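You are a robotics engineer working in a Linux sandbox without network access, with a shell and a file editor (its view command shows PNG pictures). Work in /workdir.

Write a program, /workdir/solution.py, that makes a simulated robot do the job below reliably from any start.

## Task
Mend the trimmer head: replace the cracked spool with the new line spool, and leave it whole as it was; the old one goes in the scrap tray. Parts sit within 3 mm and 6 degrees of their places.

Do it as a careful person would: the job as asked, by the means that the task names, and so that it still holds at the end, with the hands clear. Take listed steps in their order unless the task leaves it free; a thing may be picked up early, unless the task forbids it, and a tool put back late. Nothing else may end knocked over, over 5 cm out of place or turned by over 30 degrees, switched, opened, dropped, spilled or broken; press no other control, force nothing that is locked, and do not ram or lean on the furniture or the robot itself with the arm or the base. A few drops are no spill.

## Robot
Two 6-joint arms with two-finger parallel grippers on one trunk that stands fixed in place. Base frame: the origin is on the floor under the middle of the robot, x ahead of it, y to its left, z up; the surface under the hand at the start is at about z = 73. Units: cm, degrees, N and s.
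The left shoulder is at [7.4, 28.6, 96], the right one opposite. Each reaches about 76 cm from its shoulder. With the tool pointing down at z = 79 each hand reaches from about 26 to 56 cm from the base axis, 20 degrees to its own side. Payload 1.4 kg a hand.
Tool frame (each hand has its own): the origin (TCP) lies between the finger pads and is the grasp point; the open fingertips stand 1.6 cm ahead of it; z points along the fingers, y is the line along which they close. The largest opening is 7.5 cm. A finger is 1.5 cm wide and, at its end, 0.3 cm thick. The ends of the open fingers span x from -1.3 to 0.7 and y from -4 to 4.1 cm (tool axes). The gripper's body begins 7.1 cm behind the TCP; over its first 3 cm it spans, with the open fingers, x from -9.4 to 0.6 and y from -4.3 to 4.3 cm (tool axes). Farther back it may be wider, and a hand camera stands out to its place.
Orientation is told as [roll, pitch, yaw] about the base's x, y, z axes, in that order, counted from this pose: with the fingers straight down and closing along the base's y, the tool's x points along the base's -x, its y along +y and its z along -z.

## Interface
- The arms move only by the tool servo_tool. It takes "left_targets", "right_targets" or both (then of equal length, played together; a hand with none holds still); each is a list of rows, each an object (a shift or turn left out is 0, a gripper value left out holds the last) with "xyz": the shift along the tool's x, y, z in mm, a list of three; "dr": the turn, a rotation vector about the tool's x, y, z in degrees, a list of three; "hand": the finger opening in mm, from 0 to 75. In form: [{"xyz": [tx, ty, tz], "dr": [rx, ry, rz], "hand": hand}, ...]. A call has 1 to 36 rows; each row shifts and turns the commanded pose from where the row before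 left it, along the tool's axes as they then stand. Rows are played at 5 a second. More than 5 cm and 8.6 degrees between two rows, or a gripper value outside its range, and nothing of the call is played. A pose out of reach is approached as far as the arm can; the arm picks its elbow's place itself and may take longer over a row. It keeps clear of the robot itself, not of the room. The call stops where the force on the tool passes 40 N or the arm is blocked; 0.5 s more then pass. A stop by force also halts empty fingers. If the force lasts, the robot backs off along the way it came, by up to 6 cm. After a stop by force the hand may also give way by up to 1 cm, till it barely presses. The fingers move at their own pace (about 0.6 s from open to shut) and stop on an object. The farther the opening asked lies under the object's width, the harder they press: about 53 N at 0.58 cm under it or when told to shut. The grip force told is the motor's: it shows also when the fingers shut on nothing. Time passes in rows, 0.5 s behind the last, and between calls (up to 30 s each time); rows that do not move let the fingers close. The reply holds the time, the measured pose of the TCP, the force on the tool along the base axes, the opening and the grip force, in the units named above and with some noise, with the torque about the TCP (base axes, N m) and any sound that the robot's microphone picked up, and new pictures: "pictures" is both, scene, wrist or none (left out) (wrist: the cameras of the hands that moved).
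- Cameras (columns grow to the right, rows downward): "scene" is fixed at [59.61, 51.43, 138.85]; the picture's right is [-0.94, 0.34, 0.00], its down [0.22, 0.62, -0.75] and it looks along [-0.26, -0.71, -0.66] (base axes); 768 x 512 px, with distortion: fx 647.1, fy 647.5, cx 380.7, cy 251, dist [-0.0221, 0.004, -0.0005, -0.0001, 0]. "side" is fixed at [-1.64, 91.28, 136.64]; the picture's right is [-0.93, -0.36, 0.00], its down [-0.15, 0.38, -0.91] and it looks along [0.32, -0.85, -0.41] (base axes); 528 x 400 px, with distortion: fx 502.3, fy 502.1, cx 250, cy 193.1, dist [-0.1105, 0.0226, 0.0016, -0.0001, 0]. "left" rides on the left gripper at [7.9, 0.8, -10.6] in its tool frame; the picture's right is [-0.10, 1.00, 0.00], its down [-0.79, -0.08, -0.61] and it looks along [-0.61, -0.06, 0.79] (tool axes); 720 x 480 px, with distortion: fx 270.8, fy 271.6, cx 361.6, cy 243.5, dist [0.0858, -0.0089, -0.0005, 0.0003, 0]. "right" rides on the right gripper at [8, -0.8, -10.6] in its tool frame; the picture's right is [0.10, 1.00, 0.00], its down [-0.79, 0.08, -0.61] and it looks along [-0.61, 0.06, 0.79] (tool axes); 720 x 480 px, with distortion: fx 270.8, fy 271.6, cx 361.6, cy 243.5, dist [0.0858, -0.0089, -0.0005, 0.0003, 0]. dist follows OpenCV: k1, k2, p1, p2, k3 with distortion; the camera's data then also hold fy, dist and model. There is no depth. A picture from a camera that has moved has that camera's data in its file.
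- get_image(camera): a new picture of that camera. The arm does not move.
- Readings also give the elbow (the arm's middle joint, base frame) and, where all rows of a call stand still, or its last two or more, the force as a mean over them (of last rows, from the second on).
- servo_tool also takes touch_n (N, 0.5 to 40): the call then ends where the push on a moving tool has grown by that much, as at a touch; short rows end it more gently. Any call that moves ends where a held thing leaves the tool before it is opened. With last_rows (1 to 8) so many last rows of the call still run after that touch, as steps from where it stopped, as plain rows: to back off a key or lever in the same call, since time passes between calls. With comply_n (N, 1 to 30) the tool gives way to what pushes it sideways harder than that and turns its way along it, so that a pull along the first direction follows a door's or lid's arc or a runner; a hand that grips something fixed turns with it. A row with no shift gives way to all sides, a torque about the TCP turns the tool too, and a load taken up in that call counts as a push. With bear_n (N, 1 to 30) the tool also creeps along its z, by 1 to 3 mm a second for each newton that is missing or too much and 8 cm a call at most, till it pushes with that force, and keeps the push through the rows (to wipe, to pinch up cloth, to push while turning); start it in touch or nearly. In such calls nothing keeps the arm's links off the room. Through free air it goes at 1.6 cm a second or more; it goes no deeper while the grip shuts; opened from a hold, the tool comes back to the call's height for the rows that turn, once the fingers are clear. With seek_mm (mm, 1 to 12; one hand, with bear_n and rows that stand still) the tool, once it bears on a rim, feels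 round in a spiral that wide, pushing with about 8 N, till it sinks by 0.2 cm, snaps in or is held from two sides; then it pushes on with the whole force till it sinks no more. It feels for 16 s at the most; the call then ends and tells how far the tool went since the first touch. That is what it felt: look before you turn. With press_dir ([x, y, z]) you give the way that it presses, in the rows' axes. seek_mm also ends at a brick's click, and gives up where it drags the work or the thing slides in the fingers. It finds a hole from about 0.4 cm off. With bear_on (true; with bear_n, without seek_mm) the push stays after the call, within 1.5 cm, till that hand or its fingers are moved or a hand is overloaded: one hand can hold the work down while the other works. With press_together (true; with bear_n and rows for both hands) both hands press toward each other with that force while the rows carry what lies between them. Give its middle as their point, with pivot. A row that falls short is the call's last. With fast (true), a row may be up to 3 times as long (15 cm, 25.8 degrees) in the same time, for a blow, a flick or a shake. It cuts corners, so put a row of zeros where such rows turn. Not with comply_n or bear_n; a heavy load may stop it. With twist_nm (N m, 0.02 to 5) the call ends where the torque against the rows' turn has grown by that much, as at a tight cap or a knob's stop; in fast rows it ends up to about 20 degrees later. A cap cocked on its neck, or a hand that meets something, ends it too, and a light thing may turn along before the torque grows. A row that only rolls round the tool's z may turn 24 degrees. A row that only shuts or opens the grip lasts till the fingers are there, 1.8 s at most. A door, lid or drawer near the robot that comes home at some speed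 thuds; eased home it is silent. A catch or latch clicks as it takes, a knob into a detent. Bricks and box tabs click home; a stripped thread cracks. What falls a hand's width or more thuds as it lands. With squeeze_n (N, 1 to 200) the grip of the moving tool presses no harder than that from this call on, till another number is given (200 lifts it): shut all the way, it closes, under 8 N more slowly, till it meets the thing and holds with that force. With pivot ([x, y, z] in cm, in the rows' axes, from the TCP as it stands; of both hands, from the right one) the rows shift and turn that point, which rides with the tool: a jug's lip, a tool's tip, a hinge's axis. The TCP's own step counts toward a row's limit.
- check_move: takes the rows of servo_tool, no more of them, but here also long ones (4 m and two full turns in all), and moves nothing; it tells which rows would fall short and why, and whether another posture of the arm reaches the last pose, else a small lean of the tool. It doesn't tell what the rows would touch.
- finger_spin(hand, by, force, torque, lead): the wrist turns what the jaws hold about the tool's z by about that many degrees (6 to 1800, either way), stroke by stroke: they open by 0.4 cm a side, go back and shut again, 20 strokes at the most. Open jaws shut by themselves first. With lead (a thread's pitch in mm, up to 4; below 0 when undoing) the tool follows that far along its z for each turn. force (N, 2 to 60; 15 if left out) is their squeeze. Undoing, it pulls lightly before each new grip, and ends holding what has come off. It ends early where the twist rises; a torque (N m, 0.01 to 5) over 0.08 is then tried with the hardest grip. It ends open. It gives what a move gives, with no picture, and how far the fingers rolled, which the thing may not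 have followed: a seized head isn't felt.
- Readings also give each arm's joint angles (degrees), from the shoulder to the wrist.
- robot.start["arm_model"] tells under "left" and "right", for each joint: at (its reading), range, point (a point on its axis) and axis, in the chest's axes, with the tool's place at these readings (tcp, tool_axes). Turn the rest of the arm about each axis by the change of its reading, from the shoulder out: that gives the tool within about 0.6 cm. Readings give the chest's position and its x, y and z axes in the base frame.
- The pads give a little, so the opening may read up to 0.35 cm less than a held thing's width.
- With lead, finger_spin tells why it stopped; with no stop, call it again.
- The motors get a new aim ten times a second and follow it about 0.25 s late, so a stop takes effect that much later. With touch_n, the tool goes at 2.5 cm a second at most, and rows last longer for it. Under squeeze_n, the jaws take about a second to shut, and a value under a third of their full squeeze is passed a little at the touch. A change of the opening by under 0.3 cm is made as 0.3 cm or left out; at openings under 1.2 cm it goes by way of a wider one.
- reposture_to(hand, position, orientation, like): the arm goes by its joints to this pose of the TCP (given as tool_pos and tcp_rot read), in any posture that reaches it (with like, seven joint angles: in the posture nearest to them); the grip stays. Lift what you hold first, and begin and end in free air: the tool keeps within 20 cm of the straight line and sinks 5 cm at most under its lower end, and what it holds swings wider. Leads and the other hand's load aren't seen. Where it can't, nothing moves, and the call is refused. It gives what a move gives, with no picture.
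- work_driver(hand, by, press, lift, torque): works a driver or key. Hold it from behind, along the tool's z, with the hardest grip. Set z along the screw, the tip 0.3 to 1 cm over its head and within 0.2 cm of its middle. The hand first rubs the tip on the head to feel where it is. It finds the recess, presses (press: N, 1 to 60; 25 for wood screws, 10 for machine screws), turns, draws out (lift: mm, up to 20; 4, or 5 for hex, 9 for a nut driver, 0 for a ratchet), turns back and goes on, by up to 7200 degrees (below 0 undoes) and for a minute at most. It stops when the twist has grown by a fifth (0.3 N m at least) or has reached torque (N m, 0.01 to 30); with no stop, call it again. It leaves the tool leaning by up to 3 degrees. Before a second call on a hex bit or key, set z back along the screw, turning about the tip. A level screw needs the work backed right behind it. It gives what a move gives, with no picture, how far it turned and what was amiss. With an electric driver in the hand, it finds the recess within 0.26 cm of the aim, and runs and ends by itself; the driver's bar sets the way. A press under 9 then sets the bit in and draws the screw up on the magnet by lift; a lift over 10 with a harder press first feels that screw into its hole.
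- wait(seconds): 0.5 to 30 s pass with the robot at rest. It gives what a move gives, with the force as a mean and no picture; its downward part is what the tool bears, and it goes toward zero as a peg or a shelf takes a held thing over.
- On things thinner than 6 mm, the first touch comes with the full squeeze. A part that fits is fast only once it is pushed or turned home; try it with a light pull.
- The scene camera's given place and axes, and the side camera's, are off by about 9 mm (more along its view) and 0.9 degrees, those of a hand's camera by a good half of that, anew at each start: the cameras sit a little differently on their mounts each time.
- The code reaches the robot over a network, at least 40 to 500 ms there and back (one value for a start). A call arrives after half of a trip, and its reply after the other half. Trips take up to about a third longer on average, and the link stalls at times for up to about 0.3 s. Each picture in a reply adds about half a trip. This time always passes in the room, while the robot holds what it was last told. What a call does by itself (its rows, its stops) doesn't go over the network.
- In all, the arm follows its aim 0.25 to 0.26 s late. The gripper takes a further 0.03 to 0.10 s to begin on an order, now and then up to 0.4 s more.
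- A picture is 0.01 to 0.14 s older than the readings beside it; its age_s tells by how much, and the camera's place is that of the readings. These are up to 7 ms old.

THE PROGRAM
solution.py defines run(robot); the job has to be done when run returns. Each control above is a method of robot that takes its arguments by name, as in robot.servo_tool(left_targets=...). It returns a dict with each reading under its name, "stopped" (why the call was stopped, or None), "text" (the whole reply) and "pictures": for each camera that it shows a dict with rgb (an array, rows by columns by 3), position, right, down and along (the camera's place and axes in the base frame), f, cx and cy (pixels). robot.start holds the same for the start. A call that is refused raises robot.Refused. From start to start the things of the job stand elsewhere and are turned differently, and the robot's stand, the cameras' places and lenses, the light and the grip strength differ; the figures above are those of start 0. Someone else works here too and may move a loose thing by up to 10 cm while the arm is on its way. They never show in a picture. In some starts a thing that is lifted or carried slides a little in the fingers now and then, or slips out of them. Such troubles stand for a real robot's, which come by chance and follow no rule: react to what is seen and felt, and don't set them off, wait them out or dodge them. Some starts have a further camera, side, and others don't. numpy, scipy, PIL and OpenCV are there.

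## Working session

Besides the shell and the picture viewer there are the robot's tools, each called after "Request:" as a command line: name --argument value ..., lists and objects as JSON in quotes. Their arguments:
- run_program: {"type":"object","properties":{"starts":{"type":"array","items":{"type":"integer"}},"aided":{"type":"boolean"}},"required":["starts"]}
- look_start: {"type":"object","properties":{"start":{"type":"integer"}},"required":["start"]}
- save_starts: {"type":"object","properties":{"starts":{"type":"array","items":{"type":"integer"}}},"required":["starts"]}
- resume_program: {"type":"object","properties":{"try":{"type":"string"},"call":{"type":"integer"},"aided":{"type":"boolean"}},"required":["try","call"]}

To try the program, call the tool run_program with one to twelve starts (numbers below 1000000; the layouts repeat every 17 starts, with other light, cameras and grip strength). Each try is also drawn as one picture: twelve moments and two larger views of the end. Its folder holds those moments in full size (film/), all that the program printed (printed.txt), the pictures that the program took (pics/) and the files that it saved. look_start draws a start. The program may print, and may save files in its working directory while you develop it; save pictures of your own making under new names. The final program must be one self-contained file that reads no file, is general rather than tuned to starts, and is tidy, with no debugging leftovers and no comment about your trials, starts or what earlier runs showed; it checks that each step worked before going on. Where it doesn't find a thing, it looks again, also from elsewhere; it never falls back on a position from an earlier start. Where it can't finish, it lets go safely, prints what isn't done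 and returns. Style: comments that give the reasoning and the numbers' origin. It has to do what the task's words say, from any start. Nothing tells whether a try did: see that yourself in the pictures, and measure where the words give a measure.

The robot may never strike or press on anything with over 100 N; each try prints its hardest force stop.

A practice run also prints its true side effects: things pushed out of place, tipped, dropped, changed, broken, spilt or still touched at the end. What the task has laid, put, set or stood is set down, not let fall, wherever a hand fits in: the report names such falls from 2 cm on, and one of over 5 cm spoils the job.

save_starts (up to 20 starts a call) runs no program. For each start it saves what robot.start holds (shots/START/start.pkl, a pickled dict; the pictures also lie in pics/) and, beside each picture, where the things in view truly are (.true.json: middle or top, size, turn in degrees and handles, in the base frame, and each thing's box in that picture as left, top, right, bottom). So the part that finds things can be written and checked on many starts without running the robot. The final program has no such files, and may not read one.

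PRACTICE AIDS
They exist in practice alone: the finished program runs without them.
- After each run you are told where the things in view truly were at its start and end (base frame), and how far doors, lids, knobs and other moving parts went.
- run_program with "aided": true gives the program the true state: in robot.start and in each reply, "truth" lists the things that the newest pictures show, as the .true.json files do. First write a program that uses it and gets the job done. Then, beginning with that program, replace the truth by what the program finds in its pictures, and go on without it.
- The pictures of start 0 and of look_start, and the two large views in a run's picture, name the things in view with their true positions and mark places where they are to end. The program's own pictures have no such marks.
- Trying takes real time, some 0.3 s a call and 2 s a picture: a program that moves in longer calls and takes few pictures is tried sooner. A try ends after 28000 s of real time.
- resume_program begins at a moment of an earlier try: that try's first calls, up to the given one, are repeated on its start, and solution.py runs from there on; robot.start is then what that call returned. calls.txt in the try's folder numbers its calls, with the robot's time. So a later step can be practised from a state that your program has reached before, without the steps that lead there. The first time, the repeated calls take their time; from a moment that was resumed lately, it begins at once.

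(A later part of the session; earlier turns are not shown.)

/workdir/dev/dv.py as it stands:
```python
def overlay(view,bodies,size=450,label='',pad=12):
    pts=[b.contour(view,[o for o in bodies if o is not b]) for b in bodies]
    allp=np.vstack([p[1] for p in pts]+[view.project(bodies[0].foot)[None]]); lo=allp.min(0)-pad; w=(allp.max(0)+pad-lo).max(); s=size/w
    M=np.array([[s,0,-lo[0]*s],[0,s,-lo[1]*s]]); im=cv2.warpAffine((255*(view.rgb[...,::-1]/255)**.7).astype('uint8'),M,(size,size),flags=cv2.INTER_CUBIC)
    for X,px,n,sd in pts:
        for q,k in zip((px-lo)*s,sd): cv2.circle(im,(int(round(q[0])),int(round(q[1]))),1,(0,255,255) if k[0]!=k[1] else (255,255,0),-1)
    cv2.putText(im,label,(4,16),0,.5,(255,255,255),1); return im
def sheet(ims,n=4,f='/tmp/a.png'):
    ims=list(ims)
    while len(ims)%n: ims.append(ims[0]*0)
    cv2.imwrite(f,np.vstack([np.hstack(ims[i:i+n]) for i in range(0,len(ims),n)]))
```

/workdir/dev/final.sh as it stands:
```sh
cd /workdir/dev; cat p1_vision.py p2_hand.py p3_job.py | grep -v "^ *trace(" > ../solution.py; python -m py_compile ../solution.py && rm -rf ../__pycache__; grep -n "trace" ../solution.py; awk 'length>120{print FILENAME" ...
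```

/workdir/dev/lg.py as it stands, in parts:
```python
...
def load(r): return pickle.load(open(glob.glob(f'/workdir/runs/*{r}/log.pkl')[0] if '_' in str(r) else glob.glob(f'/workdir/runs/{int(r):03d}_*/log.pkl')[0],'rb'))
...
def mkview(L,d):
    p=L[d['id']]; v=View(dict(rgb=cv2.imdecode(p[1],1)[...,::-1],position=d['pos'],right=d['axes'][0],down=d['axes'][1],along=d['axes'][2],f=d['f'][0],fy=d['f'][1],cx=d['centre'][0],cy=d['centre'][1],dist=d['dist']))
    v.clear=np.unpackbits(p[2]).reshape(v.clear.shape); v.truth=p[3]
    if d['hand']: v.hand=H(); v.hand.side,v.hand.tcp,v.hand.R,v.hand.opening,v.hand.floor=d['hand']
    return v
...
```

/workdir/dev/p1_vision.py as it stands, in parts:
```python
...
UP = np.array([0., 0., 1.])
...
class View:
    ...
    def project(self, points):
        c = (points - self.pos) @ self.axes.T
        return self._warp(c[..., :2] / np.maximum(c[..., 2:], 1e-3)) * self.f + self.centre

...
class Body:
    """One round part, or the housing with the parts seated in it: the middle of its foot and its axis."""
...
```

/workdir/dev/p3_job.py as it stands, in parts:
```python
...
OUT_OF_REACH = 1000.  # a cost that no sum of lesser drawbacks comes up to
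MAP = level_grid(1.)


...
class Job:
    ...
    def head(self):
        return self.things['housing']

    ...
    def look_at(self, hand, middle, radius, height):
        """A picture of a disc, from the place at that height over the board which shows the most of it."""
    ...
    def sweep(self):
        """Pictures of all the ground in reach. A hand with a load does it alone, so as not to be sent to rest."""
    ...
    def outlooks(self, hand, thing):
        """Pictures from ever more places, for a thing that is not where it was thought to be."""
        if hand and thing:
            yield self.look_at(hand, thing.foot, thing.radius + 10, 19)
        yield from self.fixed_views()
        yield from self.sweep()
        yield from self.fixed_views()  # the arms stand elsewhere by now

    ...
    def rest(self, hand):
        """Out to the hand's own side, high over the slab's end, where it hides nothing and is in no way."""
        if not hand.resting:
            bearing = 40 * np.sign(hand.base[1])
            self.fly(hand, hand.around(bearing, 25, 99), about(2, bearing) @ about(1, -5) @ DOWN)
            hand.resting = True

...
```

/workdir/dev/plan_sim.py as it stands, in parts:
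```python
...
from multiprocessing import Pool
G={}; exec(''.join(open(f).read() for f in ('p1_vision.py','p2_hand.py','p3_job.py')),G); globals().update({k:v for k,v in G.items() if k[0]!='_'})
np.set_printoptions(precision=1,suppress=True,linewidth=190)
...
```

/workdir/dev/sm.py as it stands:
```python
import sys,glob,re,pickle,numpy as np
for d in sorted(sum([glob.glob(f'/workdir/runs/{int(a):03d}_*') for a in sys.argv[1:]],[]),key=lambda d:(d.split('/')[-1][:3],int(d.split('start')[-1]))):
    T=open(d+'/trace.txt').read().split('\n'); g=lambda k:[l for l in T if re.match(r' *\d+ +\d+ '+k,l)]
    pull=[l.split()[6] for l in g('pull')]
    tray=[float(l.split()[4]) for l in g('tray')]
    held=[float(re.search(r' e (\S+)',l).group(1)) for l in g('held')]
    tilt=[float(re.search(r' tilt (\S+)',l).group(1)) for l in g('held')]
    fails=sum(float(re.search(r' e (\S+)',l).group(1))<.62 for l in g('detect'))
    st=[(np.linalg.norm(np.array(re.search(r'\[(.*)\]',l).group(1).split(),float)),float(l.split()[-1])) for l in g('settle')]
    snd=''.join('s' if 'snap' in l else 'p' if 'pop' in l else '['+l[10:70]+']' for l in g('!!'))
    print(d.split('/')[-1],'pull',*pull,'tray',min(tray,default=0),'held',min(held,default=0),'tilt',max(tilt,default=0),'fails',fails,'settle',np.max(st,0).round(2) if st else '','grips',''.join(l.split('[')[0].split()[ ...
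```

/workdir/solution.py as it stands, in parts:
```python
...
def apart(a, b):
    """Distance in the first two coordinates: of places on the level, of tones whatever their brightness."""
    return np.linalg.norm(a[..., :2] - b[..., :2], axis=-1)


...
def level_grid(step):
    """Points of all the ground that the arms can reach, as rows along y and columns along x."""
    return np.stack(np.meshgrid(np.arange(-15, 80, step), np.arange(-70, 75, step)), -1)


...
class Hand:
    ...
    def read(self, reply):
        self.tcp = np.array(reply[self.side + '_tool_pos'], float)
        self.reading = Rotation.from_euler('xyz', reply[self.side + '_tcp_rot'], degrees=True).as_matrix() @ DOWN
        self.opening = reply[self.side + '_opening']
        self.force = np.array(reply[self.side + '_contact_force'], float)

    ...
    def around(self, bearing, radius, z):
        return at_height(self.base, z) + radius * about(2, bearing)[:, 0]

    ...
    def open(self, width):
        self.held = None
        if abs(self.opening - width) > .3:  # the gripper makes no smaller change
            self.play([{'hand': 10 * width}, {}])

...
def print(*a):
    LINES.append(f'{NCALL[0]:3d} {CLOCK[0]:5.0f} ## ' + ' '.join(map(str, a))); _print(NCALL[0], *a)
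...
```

View /tmp/a.png

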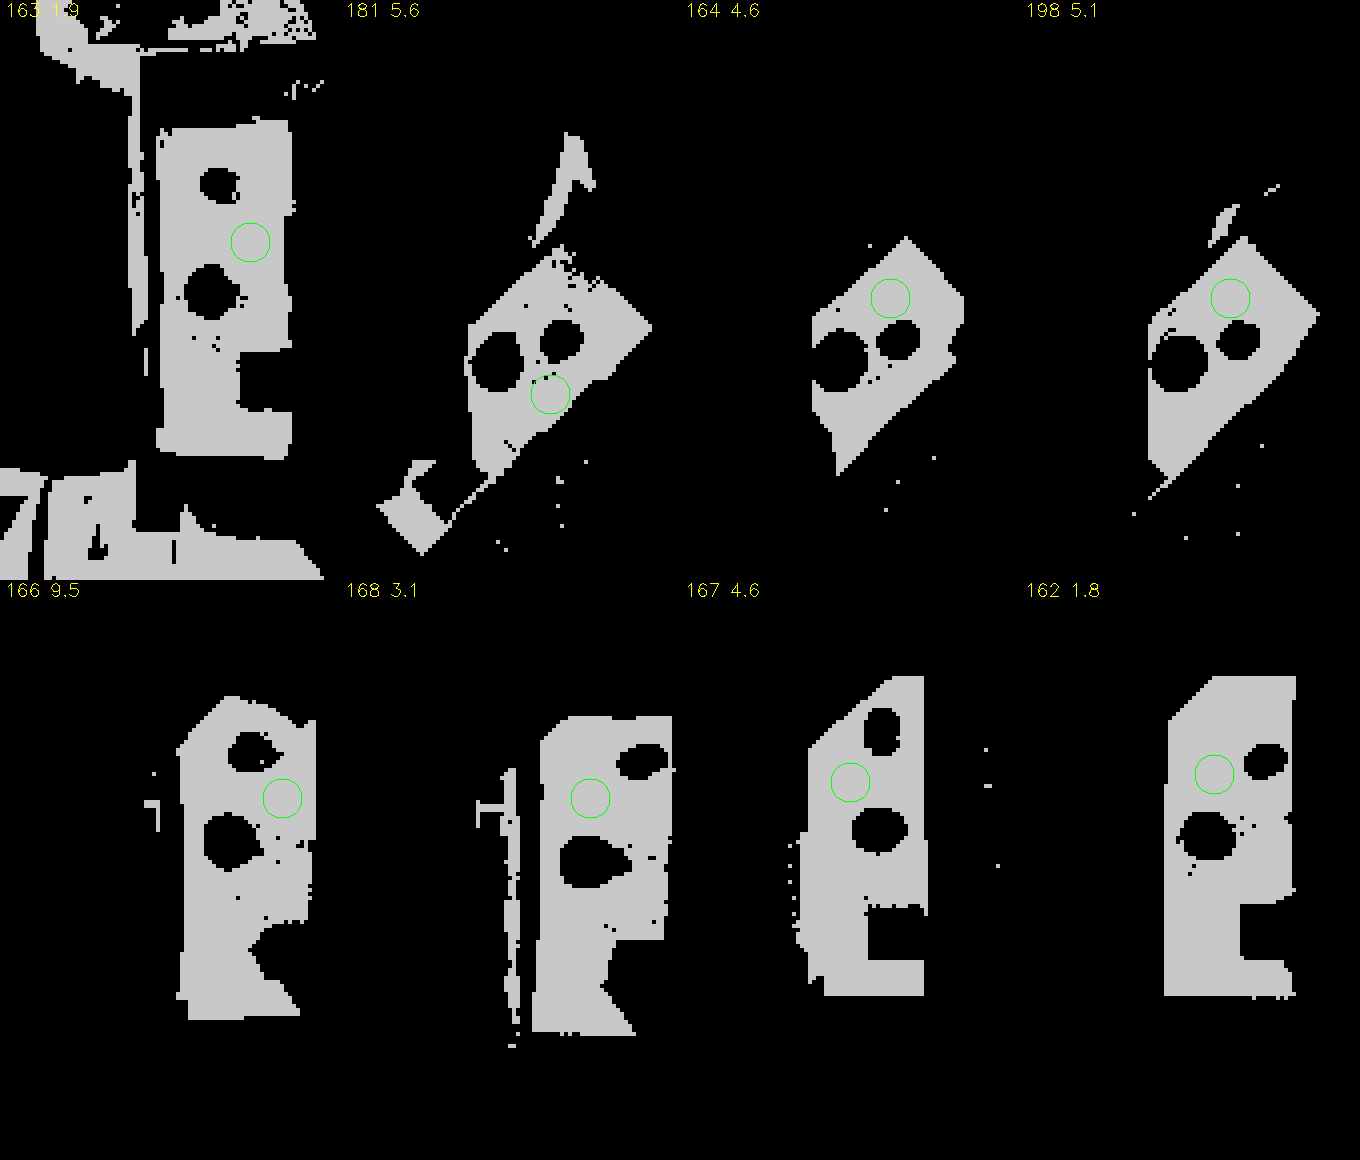

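Request:
run_program --starts '[170,171,172,173,174,175,176,177,178,179,180,182]'

```text
start 170: the program ran to its end; ended at 313 s after 183 calls; force stops 0; side effects: none; picture: runs/034_start170/film.png
truly, at the start (base frame, cm): trimmer head middle [47.6, -9.0, 77.4], turned -103.0 degrees; new line spool middle [33.1, -26.4, 76.2], turned -163.0 degrees; bump knob middle [47.6, -9.0, 81.8], turned -103.0 degrees; head cover middle [47.6, -9.0, 81.0], turned -103.0 degrees; scrap tray top [48.5, 8.5, 74.6], turned 91.0 degrees; trimmer head board middle [41.5, -13.7, 73.6], turned -89.0 degrees; scrap tray middle [48.5, 8.5, 75.6], turned -89.0 degrees
truly, at the end (base frame, cm): trimmer head middle [47.6, -9.0, 77.4], turned -103.0 degrees; new line spool middle [47.7, -9.0, 79.6], turned -139.0 degrees; bump knob middle [47.6, -9.0, 81.8], turned -103.0 degrees; head cover middle [47.6, -9.0, 81.0], turned -103.0 degrees; cracked spool middle [48.0, 6.9, 76.6], turned -93.0 degrees; scrap tray top [48.5, 8.5, 74.6], turned 91.0 degrees; trimmer head board middle [41.5, -13.7, 73.6], turned -89.0 degrees
84 Setback: the new spool was not where it had been.
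183 The head is mended and the old spool is in the tray.

start 171: the program ran to its end; ended at 293 s after 173 calls; force stops 0; side effects: none; picture: runs/034_start171/film.png
truly, at the start (base frame, cm): trimmer head middle [44.9, 8.3, 77.4], turned -49.0 degrees; new line spool middle [42.5, -7.9, 76.2], turned 105.0 degrees; bump knob middle [44.9, 8.3, 81.8], turned -49.0 degrees; head cover middle [44.9, 8.3, 81.0], turned -49.0 degrees; scrap tray top [52.9, 26.9, 74.6], turned 88.0 degrees; trimmer head board middle [44.8, 5.1, 73.6], turned -92.0 degrees; scrap tray middle [52.9, 26.9, 75.6], turned -92.0 degrees
truly, at the end (base frame, cm): trimmer head middle [44.9, 8.3, 77.4], turned -49.0 degrees; new line spool middle [45.0, 8.3, 79.6], turned 115.0 degrees; bump knob middle [45.0, 8.3, 81.8], turned -49.0 degrees; head cover middle [44.9, 8.3, 81.0], turned -49.0 degrees; cracked spool middle [52.7, 27.4, 76.6], turned -39.0 degrees; scrap tray top [52.9, 26.9, 74.6], turned 88.0 degrees; scrap tray middle [52.9, 26.9, 75.6], turned -92.0 degrees
173 The head is mended and the old spool is in the tray.

start 172: the program ran to its end; ended at 283 s after 179 calls; force stops 0; side effects: none; picture: runs/034_start172/film.png
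truly, at the start (base frame, cm): trimmer head middle [36.8, -5.1, 77.4], turned -87.0 degrees; new line spool middle [36.4, -28.3, 76.2], turned 142.0 degrees; bump knob middle [36.8, -5.1, 81.8], turned -87.0 degrees; head cover middle [36.8, -5.1, 81.0], turned -87.0 degrees; scrap tray top [47.0, 14.4, 74.6], turned 90.0 degrees; trimmer head board middle [39.5, -7.6, 73.6], turned -90.0 degrees; scrap tray middle [47.0, 14.4, 75.6], turned -90.0 degrees; trimmer head leaflet middle [70.6, -7.2, 86.3], turned -96.0 degrees
truly, at the end (base frame, cm): trimmer head middle [36.8, -5.1, 77.4], turned -87.0 degrees; new line spool middle [36.8, -5.1, 79.6], turned 162.0 degrees; bump knob middle [36.8, -5.1, 81.8], turned -84.0 degrees; head cover middle [36.8, -5.1, 81.0], turned -87.0 degrees; cracked spool middle [47.1, 14.6, 76.6], turned -67.0 degrees; scrap tray top [47.0, 14.4, 74.6], turned 90.0 degrees
179 The head is mended and the old spool is in the tray.

start 173: the program ran to its end; ended at 330 s after 209 calls; force stops 0; side effects: none; picture: runs/034_start173/film.png
truly, at the start (base frame, cm): trimmer head middle [47.0, -13.2, 77.4], turned -93.0 degrees; new line spool middle [42.9, -33.8, 76.2], turned 79.0 degrees; bump knob middle [47.0, -13.2, 81.8], turned -93.0 degrees; head cover middle [47.0, -13.2, 81.0], turned -93.0 degrees; scrap tray top [53.8, 15.3, 74.6], turned 92.0 degrees; trimmer head board middle [46.9, -6.9, 73.6], turned -88.0 degrees; scrap tray middle [53.8, 15.3, 75.6], turned -88.0 degrees
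truly, at the end (base frame, cm): trimmer head middle [47.0, -13.2, 77.4], turned -93.0 degrees; new line spool middle [47.1, -13.2, 79.6], turned 79.0 degrees; bump knob middle [47.1, -13.2, 81.8], turned -99.0 degrees; head cover middle [47.0, -13.2, 81.0], turned -94.0 degrees; cracked spool middle [52.6, 15.2, 76.6], turned -73.0 degrees; scrap tray top [53.8, 15.3, 74.6], turned 92.0 degrees
94 Looking for the tray from elsewhere.
97 Setback: the tray was not beside the hand.
139 Setback: the knob was not where it had been.
209 The head is mended and the old spool is in the tray.

start 174: the program ran to its end; ended at 342 s after 179 calls; force stops 0; side effects: none; picture: runs/034_start174/film.png
truly, at the start (base frame, cm): trimmer head middle [35.9, -2.2, 77.4], turned -109.0 degrees; new line spool middle [34.9, -21.1, 76.2], turned -143.0 degrees; bump knob middle [35.9, -2.2, 81.8], turned -109.0 degrees; head cover middle [35.9, -2.2, 81.0], turned -109.0 degrees; scrap tray top [49.3, 16.6, 74.6], turned 88.0 degrees; trimmer head board middle [41.0, -5.0, 73.6], turned -92.0 degrees; scrap tray middle [49.3, 16.6, 75.6], turned -92.0 degrees; trimmer head leaflet middle [71.5, -1.8, 86.3], turned -89.0 degrees
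truly, at the end (base frame, cm): trimmer head middle [35.9, -2.2, 77.4], turned -109.0 degrees; new line spool middle [35.8, -2.2, 79.6], turned -124.0 degrees; bump knob middle [35.9, -2.1, 81.8], turned -110.0 degrees; head cover middle [35.9, -2.2, 81.0], turned -110.0 degrees; cracked spool middle [49.1, 17.0, 76.6], turned -89.0 degrees; scrap tray top [49.3, 16.6, 74.6], turned 88.0 degrees
179 The head is mended and the old spool is in the tray.

start 175: the program ran to its end; ended at 305 s after 186 calls; force stops 0; side effects: none; picture: runs/034_start175/film.png
truly, at the start (base frame, cm): trimmer head middle [44.9, 0.3, 77.4], turned -113.0 degrees; new line spool middle [42.9, -24.6, 76.2], turned -166.0 degrees; bump knob middle [44.9, 0.3, 81.8], turned -113.0 degrees; head cover middle [44.9, 0.3, 81.0], turned -113.0 degrees; scrap tray top [57.9, 21.7, 74.6], turned 89.0 degrees; trimmer head board middle [49.9, -0.2, 73.6], turned -91.0 degrees; scrap tray middle [57.9, 21.7, 75.6], turned -91.0 degrees
truly, at the end (base frame, cm): trimmer head middle [44.9, 0.3, 77.4], turned -113.0 degrees; new line spool middle [44.8, 0.3, 79.6], turned -147.0 degrees; bump knob middle [44.8, 0.3, 81.8], turned -112.0 degrees; head cover middle [44.9, 0.3, 81.0], turned -112.0 degrees; cracked spool middle [57.0, 21.6, 76.6], turned -92.0 degrees; scrap tray top [57.9, 21.7, 74.6], turned 89.0 degrees
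186 The head is mended and the old spool is in the tray.

start 176: the program ran to its end; ended at 272 s after 178 calls; force stops 0; side effects: none; picture: runs/034_start176/film.png
truly, at the start (base frame, cm): trimmer head middle [36.3, -6.5, 77.4], turned -91.0 degrees; new line spool middle [49.7, -23.8, 76.2], turned -162.0 degrees; bump knob middle [36.3, -6.5, 81.8], turned -91.0 degrees; head cover middle [36.3, -6.5, 81.0], turned -91.0 degrees; scrap tray top [46.2, 20.7, 74.6], turned 92.0 degrees; trimmer head board middle [39.5, -1.5, 73.6], turned -88.0 degrees; scrap tray middle [46.2, 20.7, 75.6], turned -88.0 degrees
truly, at the end (base frame, cm): trimmer head middle [36.3, -6.5, 77.4], turned -91.0 degrees; new line spool middle [36.4, -6.5, 79.6], turned -142.0 degrees; bump knob middle [36.4, -6.5, 81.8], turned -92.0 degrees; head cover middle [36.3, -6.5, 81.0], turned -93.0 degrees; cracked spool middle [46.0, 21.4, 76.6], turned -61.0 degrees; scrap tray top [46.2, 20.7, 74.6], turned 92.0 degrees; scrap tray middle [46.2, 20.7, 75.6], turned -88.0 degrees
178 The head is mended and the old spool is in the tray.

start 177: the program ran to its end; ended at 312 s after 189 calls; force stops 0; side effects: none; picture: runs/034_start177/film.png
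truly, at the start (base frame, cm): trimmer head middle [31.7, 6.4, 77.4], turned -102.0 degrees; new line spool middle [43.5, -19.7, 76.2], turned -106.0 degrees; bump knob middle [31.7, 6.4, 81.8], turned -102.0 degrees; head cover middle [31.7, 6.4, 81.0], turned -102.0 degrees; scrap tray top [44.1, 25.9, 74.6], turned 87.0 degrees; scrap tray middle [44.1, 25.9, 75.6], turned -93.0 degrees; trimmer head board middle [35.4, 4.3, 73.6], turned -93.0 degrees; trimmer head leaflet middle [66.3, -1.7, 86.3], turned -88.0 degrees
truly, at the end (base frame, cm): trimmer head middle [31.7, 6.4, 77.4], turned -102.0 degrees; new line spool middle [31.8, 6.3, 79.6], turned -76.0 degrees; bump knob middle [31.8, 6.4, 81.8], turned -102.0 degrees; head cover middle [31.7, 6.4, 81.0], turned -102.0 degrees; cracked spool middle [43.9, 25.7, 76.6], turned -72.0 degrees; scrap tray top [44.1, 25.9, 74.6], turned 87.0 degrees; scrap tray middle [44.1, 25.9, 75.6], turned -93.0 degrees
86 Setback: the new spool was not where it had been.
189 The head is mended and the old spool is in the tray.

start 178: the program ran to its end; ended at 321 s after 193 calls; force stops 0; side effects: none; picture: runs/034_start178/film.png
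truly, at the start (base frame, cm): trimmer head middle [39.2, 2.1, 77.4], turned -68.0 degrees; new line spool middle [34.2, -23.8, 76.2], turned 89.0 degrees; bump knob middle [39.2, 2.1, 81.8], turned -68.0 degrees; head cover middle [39.2, 2.1, 81.0], turned -68.0 degrees; scrap tray top [40.3, 24.4, 74.6], turned 89.0 degrees; trimmer head board middle [32.5, 2.5, 73.6], turned -91.0 degrees; scrap tray middle [40.3, 24.4, 75.6], turned -91.0 degrees; trimmer head leaflet middle [62.6, -1.3, 86.3], turned -88.0 degrees
truly, at the end (base frame, cm): trimmer head middle [39.2, 2.1, 77.4], turned -68.0 degrees; new line spool middle [39.2, 2.1, 79.6], turned 109.0 degrees; bump knob middle [39.3, 2.1, 81.8], turned -68.0 degrees; head cover middle [39.2, 2.1, 81.0], turned -69.0 degrees; cracked spool middle [39.7, 24.1, 76.6], turned -48.0 degrees; scrap tray top [40.3, 24.4, 74.6], turned 89.0 degrees; scrap tray middle [40.3, 24.4, 75.6], turned -91.0 degrees
142 Setback: the cover was not where it had been.
193 The head is mended and the old spool is in the tray.

start 179: the program ran to its end; ended at 287 s after 179 calls; force stops 0; side effects: none; picture: runs/034_start179/film.png
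truly, at the start (base frame, cm): trimmer head middle [31.1, -6.8, 77.4], turned -102.0 degrees; new line spool middle [44.6, -25.4, 76.2], turned 129.0 degrees; bump knob middle [31.1, -6.8, 81.8], turned -102.0 degrees; head cover middle [31.1, -6.8, 81.0], turned -102.0 degrees; scrap tray top [44.6, 15.6, 74.6], turned 89.0 degrees; trimmer head board middle [36.8, -6.3, 73.6], turned -91.0 degrees; scrap tray middle [44.6, 15.6, 75.6], turned -91.0 degrees; trimmer head leaflet middle [67.3, -0.5, 86.3], turned -89.0 degrees
truly, at the end (base frame, cm): trimmer head middle [31.1, -6.8, 77.4], turned -102.0 degrees; new line spool middle [31.2, -6.7, 79.6], turned 159.0 degrees; bump knob middle [31.2, -6.7, 81.8], turned -102.0 degrees; head cover middle [31.1, -6.8, 81.0], turned -102.0 degrees; cracked spool middle [44.0, 15.9, 76.6], turned -82.0 degrees; scrap tray top [44.6, 15.6, 74.6], turned 89.0 degrees; scrap tray middle [44.6, 15.6, 75.6], turned -91.0 degrees
179 The head is mended and the old spool is in the tray.

start 180: the program ran to its end; ended at 285 s after 190 calls; force stops 0; side effects: none; picture: runs/034_start180/film.png
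truly, at the start (base frame, cm): trimmer head middle [36.1, 2.9, 77.4], turned -115.0 degrees; new line spool middle [38.5, -23.6, 76.2], turned -153.0 degrees; bump knob middle [36.1, 2.9, 81.8], turned -115.0 degrees; head cover middle [36.1, 2.9, 81.0], turned -115.0 degrees; scrap tray top [47.8, 23.6, 74.6], turned 90.0 degrees; trimmer head board middle [40.3, 1.6, 73.6], turned -90.0 degrees; scrap tray middle [47.8, 23.6, 75.6], turned -90.0 degrees; trimmer head leaflet middle [71.9, -2.7, 86.3], turned -87.0 degrees
truly, at the end (base frame, cm): trimmer head middle [36.1, 2.9, 77.4], turned -115.0 degrees; new line spool middle [36.1, 3.0, 79.6], turned -160.0 degrees; bump knob middle [36.1, 2.9, 81.8], turned -114.0 degrees; head cover middle [36.1, 2.9, 81.0], turned -115.0 degrees; cracked spool middle [47.7, 23.9, 76.6], turned -115.0 degrees; scrap tray top [47.8, 23.6, 74.6], turned 90.0 degrees; scrap tray middle [47.8, 23.6, 75.6], turned -90.0 degrees
117 Setback: the knob was not where it had been.
190 The head is mended and the old spool is in the tray.

start 182: the program ran to its end; ended at 263 s after 179 calls; force stops 0; side effects: none; picture: runs/034_start182/film.png
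truly, at the start (base frame, cm): trimmer head middle [29.5, -6.5, 77.4], turned -117.0 degrees; new line spool middle [26.3, -31.5, 76.2], turned -179.0 degrees; bump knob middle [29.5, -6.5, 81.8], turned -117.0 degrees; head cover middle [29.5, -6.5, 81.0], turned -117.0 degrees; scrap tray top [43.2, 15.9, 74.6], turned 88.0 degrees; trimmer head board middle [34.9, -5.7, 73.6], turned -92.0 degrees; scrap tray middle [43.2, 15.9, 75.6], turned -92.0 degrees; trimmer head leaflet middle [64.1, 0.3, 86.3], turned -91.0 degrees
truly, at the end (base frame, cm): trimmer head middle [29.5, -6.5, 77.4], turned -117.0 degrees; new line spool middle [29.5, -6.5, 79.6], turned 171.0 degrees; bump knob middle [29.5, -6.5, 81.8], turned -108.0 degrees; head cover middle [29.5, -6.5, 81.0], turned -117.0 degrees; cracked spool middle [43.3, 16.3, 76.6], turned -88.0 degrees; scrap tray top [43.2, 15.9, 74.6], turned 88.0 degrees; scrap tray middle [43.2, 15.9, 75.6], turned -92.0 degrees
47 Setback: the knob slipped from the fingers.
179 The head is mended and the old spool is in the tray.
```

```bash
cd /workdir/dev; python - <<'E'
from lg import *
ims=[]
for r in ('034_start176','034_start179'):
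    L=load(r)
    for names in (['new spool'],['knob'],['cover'],['housing']):
        c=[e for e in L if e[0]=='detect' and e[2][0]==names and e[4]>.7 and e[1]['hand'] and e[6]>(.85 if names!=['housing'] else .3)]
        e=max(c,key=lambda e:e[6]*6-np.linalg.norm(e[2][1]-e[1]['pos'])*.3); v=mkview(L,e[1]); b=Body(*e[2])
        p=v.project(b.foot+UP*b.height/2); s=int(v.f[0]*(b.radius+1.2)/np.linalg.norm(b.foot+UP*b.height/2-v.pos)*1.15)
        im=cv2.getRectSubPix((255*(v.rgb[...,::-1]/255)**.7).astype('uint8'),(2*s,2*s),tuple(p)); ims.append(cv2.resize(im,(300,300),interpolation=cv2.INTER_CUBIC))
cv2.imwrite('/tmp/a.png',np.vstack([np.hstack(ims[:4]),np.hstack(ims[4:])]))
E
```

```text
(no output)
```

View /tmp/a.png

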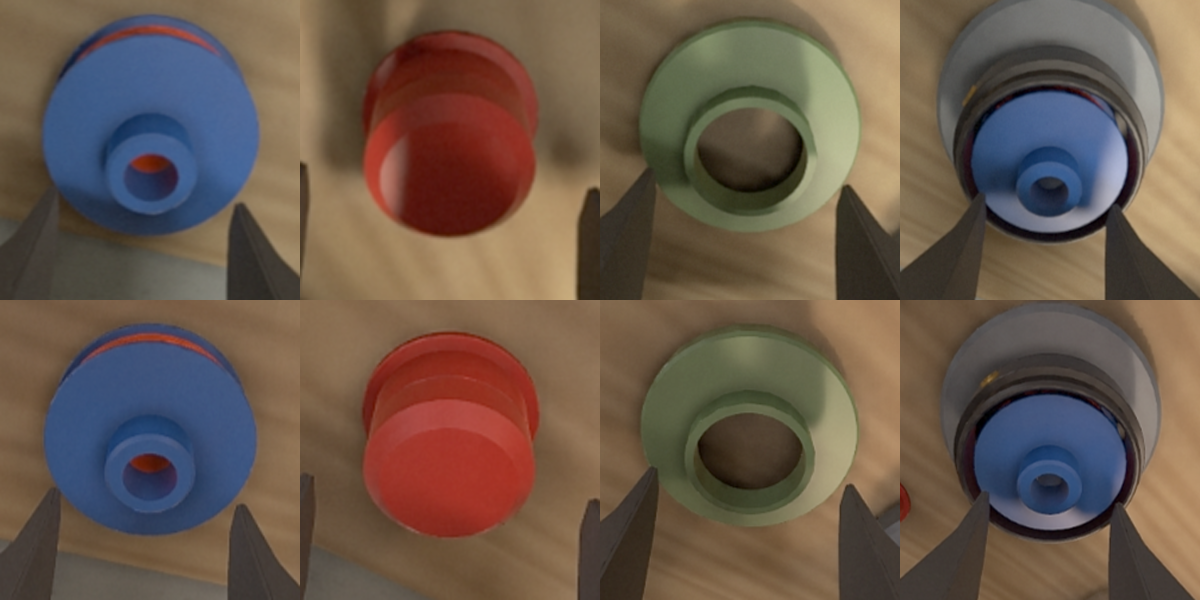

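```bash
cd /workdir/dev; python sm.py 34 | cut -c1-100; grep -E "tray #|##" ../runs/034_start173/trace.txt | cut -c1-100 | head; i=$(grep -B1 "Looking for the tray" ../runs/034_start173/trace.txt | head -1 | sed 's/.*#\([0-9]*\).*/\1/'); python lg.py 033_start166 c 96; cp /tmp/a.png /tmp/b.png; python lg.py 034_start173 c $i; python -c "
import cv2,numpy as np; cv2.imwrite('/tmp/a.png',np.vstack([cv2.imread('/tmp/b.png')[:330],cv2.imread('/tmp/a.png')[:330]]))"
```

```text
034_start170 pull 12.1 tray 0.72 held 0.29 tilt 1.86 fails 36 settle [0.1 0.8] grips rrrrrrrr aligns
034_start171 pull 13.0 tray 0.81 held 0.19 tilt 3.45 fails 70 settle [0.22 0.53] grips lllllll align
034_start172 pull 13.4 tray 0.33 held 0.05 tilt 8.19 fails 45 settle [0.11 0.94] grips rrlrrrr align
034_start173 pull 15.2 tray 0.59 held 0.65 tilt 1.26 fails 104 settle [0.13 0.83] grips rrrlrrrrr al
034_start174 pull 11.4 tray 0.77 held 0.7 tilt 1.24 fails 53 settle [0.11 0.48] grips rrlrrrr aligns
034_start175 pull 11.7 tray 0.3 held 0.39 tilt 2.83 fails 52 settle [0.19 1.14] grips lllrlll aligns
034_start176 pull 12.0 tray 0.51 held 0.67 tilt 1.18 fails 40 settle [0.18 0.98] grips rrlrrrr align
034_start177 pull 9.5 tray 0.73 held 0.7 tilt 1.15 fails 57 settle [0.18 0.55] grips lllrrlll aligns
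034_start178 pull 12.7 tray 0.77 held 0.62 tilt 1.25 fails 55 settle [0.1  0.57] grips lllrllrr alig
034_start179 pull 15.2 tray 0.37 held 0.68 tilt 1.02 fails 42 settle [0.15 0.93] grips rrlrrrr align
034_start180 pull 13.6 tray 0.71 held 0.67 tilt 1.2 fails 27 settle [0.14 1.16] grips rrlrrrrr align
034_start182 pull 14.3 tray 0.72 held 0.64 tilt 1.7 fails 43 settle [0.11 0.58] grips rrlrrrr aligns
  8     8 tray #8 0.7 [50.7 15.5] 86 None
 77   106 tray #136 0.9 [52.95 15.05] -86 None
 94   144 tray #167 0.59 [52.5 16.4] 0 None
 94   144 ## Looking for the tray from elsewhere.
 97   149 tray #171 0.73 [51.6  15.95] -84 None
 97   149 ## Setback: the tray was not beside the hand.
100   153 tray #176 0.62 [50.7 15.5] -88 None
102   158 tray #181 0.85 [52.95 15.05] -92 None
109   172 tray #231 0.69 [53.4 15.5] -88 None
139   223 ## Setback: the knob was not where it had been.
```

View /tmp/a.png

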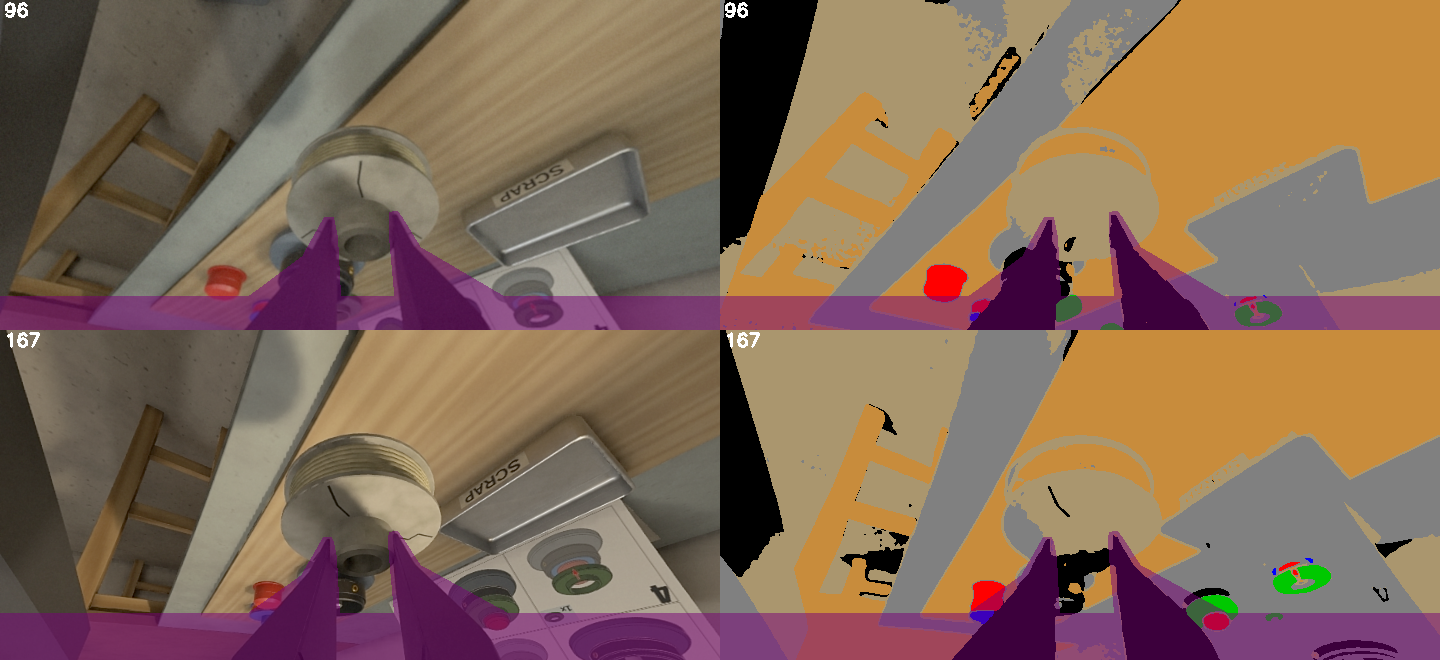

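```bash
cd /workdir/dev; sh final.sh; cd ..; wc -l solution.py; python - <<'E'
import ast,re,collections
src=open('/workdir/solution.py').read(); t=ast.parse(src)
defs=set()
for n in ast.walk(t):
    if isinstance(n,(ast.FunctionDef,ast.ClassDef)): defs.add(n.name)
    if isinstance(n,ast.Name) and isinstance(n.ctx,ast.Store): defs.add(n.id)
    if isinstance(n,ast.Attribute) and isinstance(n.ctx,ast.Store): defs.add(n.attr)
loads=collections.Counter([n.id for n in ast.walk(t) if isinstance(n,ast.Name) and isinstance(n.ctx,ast.Load)]+[n.attr for n in ast.walk(t) if isinstance(n,ast.Attribute) and isinstance(n.ctx,ast.Load)])
print('unused:',[d for d in defs if not loads[d]])
for f in ast.walk(t):
    if isinstance(f,ast.FunctionDef):
        L={n.id for n in ast.walk(f) if isinstance(n,ast.Name) and isinstance(n.ctx,ast.Load)}
        S={n.id for n in ast.walk(f) if isinstance(n,ast.Name) and isinstance(n.ctx,ast.Store)}|{a.arg for a in f.args.args}
        u=S-L-{'_','self'}
        if u: print(f.name,u)
E
grep -n -i -E "trial|start [0-9]|earlier|practice|debug|truth|pickle|open\(['\"]|imwrite|run[s ]" solution.py; sed -n '/def guesses/,/def sight(/p' solution.py; sed -n '/def sweep/,/def outlooks/p' solution.py
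```

```text
1408 solution.py
unused: ['_', 'run']
1135:        The first 3 cm go slowly, as that is how far a part runs in its guide."""
    def guesses(self, view, name):
        """Poses to fit from: where the thing was, wherever its colour shows, and where it may have fallen."""
        known = self.things.get(name)
        names = known.names if known else AS_FOUND if name == 'housing' else [name]
        if known:
            yield Body(names, known.foot, known.axis)
        if name == self.astray:
            yield Body(names, self.seat(name))
        places = likely_places(view, names, self.others(view, name))
        yield from (Body(names, foot) for foot in places)
        if name == self.astray and view.hand:
            for way in ring(0, 1, 8):
                # Perched on the head: a spool lies flat on the rim, while knob and cover hang outward from what
                # they should have gone over. Either way the middle is about 8.5 cm up.
                axis = unit(UP + (0 if 'spool' in name else .5) * way)
                yield Body(names, self.head.foot + 8.5 * UP + 1.4 * way - axis * known.height / 2, axis)
                # Leaning on something by about 22 degrees, and so lifted along the ray on which it was spotted.
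                for foot in places[:2]:
                    lift = (view.pos - foot) * .37 * known.radius / (view.pos[2] - view.floor)
                    yield Body(names, foot + lift, unit(UP + .4 * way))
        if name == self.astray == 'cracked spool':
            # Its colour does not stand out from the steel, so the tray's floor is tried all over.
            for x in (-2.2, 0, 2.2):
                for y in (-.9, .9):
                    yield Body(names, self.tray.foot + self.tray.axes @ [x, y, TRAY_FLOOR])
        if known:  # a fit draws in from about 1 cm, so this ring widens it to 2.5 cm
            yield from (Body(names, foot, known.axis) for foot in ring(known.foot, 1.6, 6))

    def detect(self, view, name):
        """The thing as this picture shows it, or None."""
        known, others = self.things.get(name), self.others(view, name)
        best, best_edges = None, 0.
        for body in self.guesses(view, name):
            if view.hand:
                edges = fit(view, body, others, 2., 8. if name == self.astray else 3., 18)
            else:  # from afar a picture tells little about height and tilt
                edges = fit(view, body, others, (3, 3, .3), 1., 6)
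            colours, in_view = colour_match(view, body, others)
            # The less likely the place, the better the fit has to be: the leaflet has drawings of the parts.
            # 15 cm is what someone may move a thing, plus the errors of two cameras.
            moved = np.linalg.norm(body.foot - known.foot) if known else np.inf
            least = .4 if moved < 1 else .5 if moved < 15 else .65
            # Nothing lies below the bench, 1.2 cm under the board. Heights err by 0.5 cm plus 4 % of the range.
            sunk = view.floor - body.foot[2] > 1.7 + .04 * np.linalg.norm(body.foot - view.pos)
            if edges > max(best_edges, least) and colours > .55 and in_view > .1 and not sunk:
                best, best_edges = body, edges
            if best_edges > .75:
                break
        return best

    def sight(self, view, name):
    def sweep(self):
        """Pictures of all the ground in reach. A hand with a load does it alone, so as not to be sent to rest."""
        for hand in [h for h in self.hands if h.held] or self.hands:
            side = np.sign(hand.base[1])
            for bearing in np.arange(-50, 101, 30):
                yield self.look_at(hand, hand.around(side * bearing, 38, hand.floor), 18, 23)
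            for bearing in (80, 40, 0, -40):  # and back along the slab's edge
                yield self.look_at(hand, hand.around(side * bearing, 21, hand.floor), 10, 21)

    def outlooks(self, hand, thing):
```

```bash
cd /workdir/dev; python - <<'E'
s=open('p3_job.py').read()
a=s[s.index("    def sweep(self):"):s.index("    def outlooks(")]
b='''    def sweep(self):
        """Pictures of the ground in reach. A hand with a load does it alone, so as not to be sent to rest.
        The board is 80 cm long and has the head near its middle, so the arms need not stray farther than that."""
        for hand in [h for h in self.hands if h.held] or self.hands:
            for bearing, distance, radius in SWEEP:
                middle = hand.around(np.sign(hand.base[1]) * bearing, distance, hand.floor)
                if 'housing' not in self.things or apart(middle, self.head.foot) < 45:
                    yield self.look_at(hand, middle, radius, 23)

'''
s=s.replace(a,b)
a="MAP = level_grid(1.)\n"
b=a+'''# Discs that cover the ground round an arm, outward and back along the slab's edge: (bearing, distance, radius).
SWEEP = [(bearing, 38, 18) for bearing in range(-50, 101, 30)] + [(bearing, 21, 10) for bearing in (80, 40, 0, -40)]
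'''
s=s.replace(a,b)
open('p3_job.py','w').write(s)
E
python plan_sim.py 28 72 76 78 103 104 115 138 152 181 183 210 | cut -c1-60; sh final.sh; md5sum ../solution.py
```

```text
Counter({'ok': 12})
28 ok 37 [26. 34.] [33.  5.] [16. 49.] (19, 35, 22) [9, 17, 
72 ok -53 [ 23. -43.] [ 13. -55.] [ 47. -36.] (22, 27, 40) [
76 ok 54 [23. 35.] [49. 30.] [12. 57.] (16, 42, 29) [6, 33, 
78 ok 52 [24. 34.] [35. 21.] [ 9. 55.] (17, 28, 26) [7, 18, 
103 ok 28 [23. 14.] [39.  7.] [23. 43.] (22, 38, 21) [7, 22,
104 ok 44 [33. 19.] [44.  2.] [22. 37.] (28, 45, 17) [17, 27
115 ok 41 [23. 27.] [43. 10.] [21. 52.] (16, 40, 27) [7, 26,
138 ok 47 [23. 37.] [40. 14.] [11. 55.] (18, 36, 27) [7, 24,
152 ok 29 [29. 18.] [37. -8.] [23. 36.] (24, 36, 17) [12, 20
181 ok 41 [29. 27.] [45.  9.] [21. 46.] (22, 43, 22) [12, 29
183 ok -52 [ 23. -43.] [ -0. -56.] [ 40. -34.] (21, 28, 33) 
210 ok 42 [25. 34.] [28. 12.] [12. 50.] (18, 27, 22) [8, 11,
f8c19b8be6e351221029330ac7b33662  ../solution.py
```

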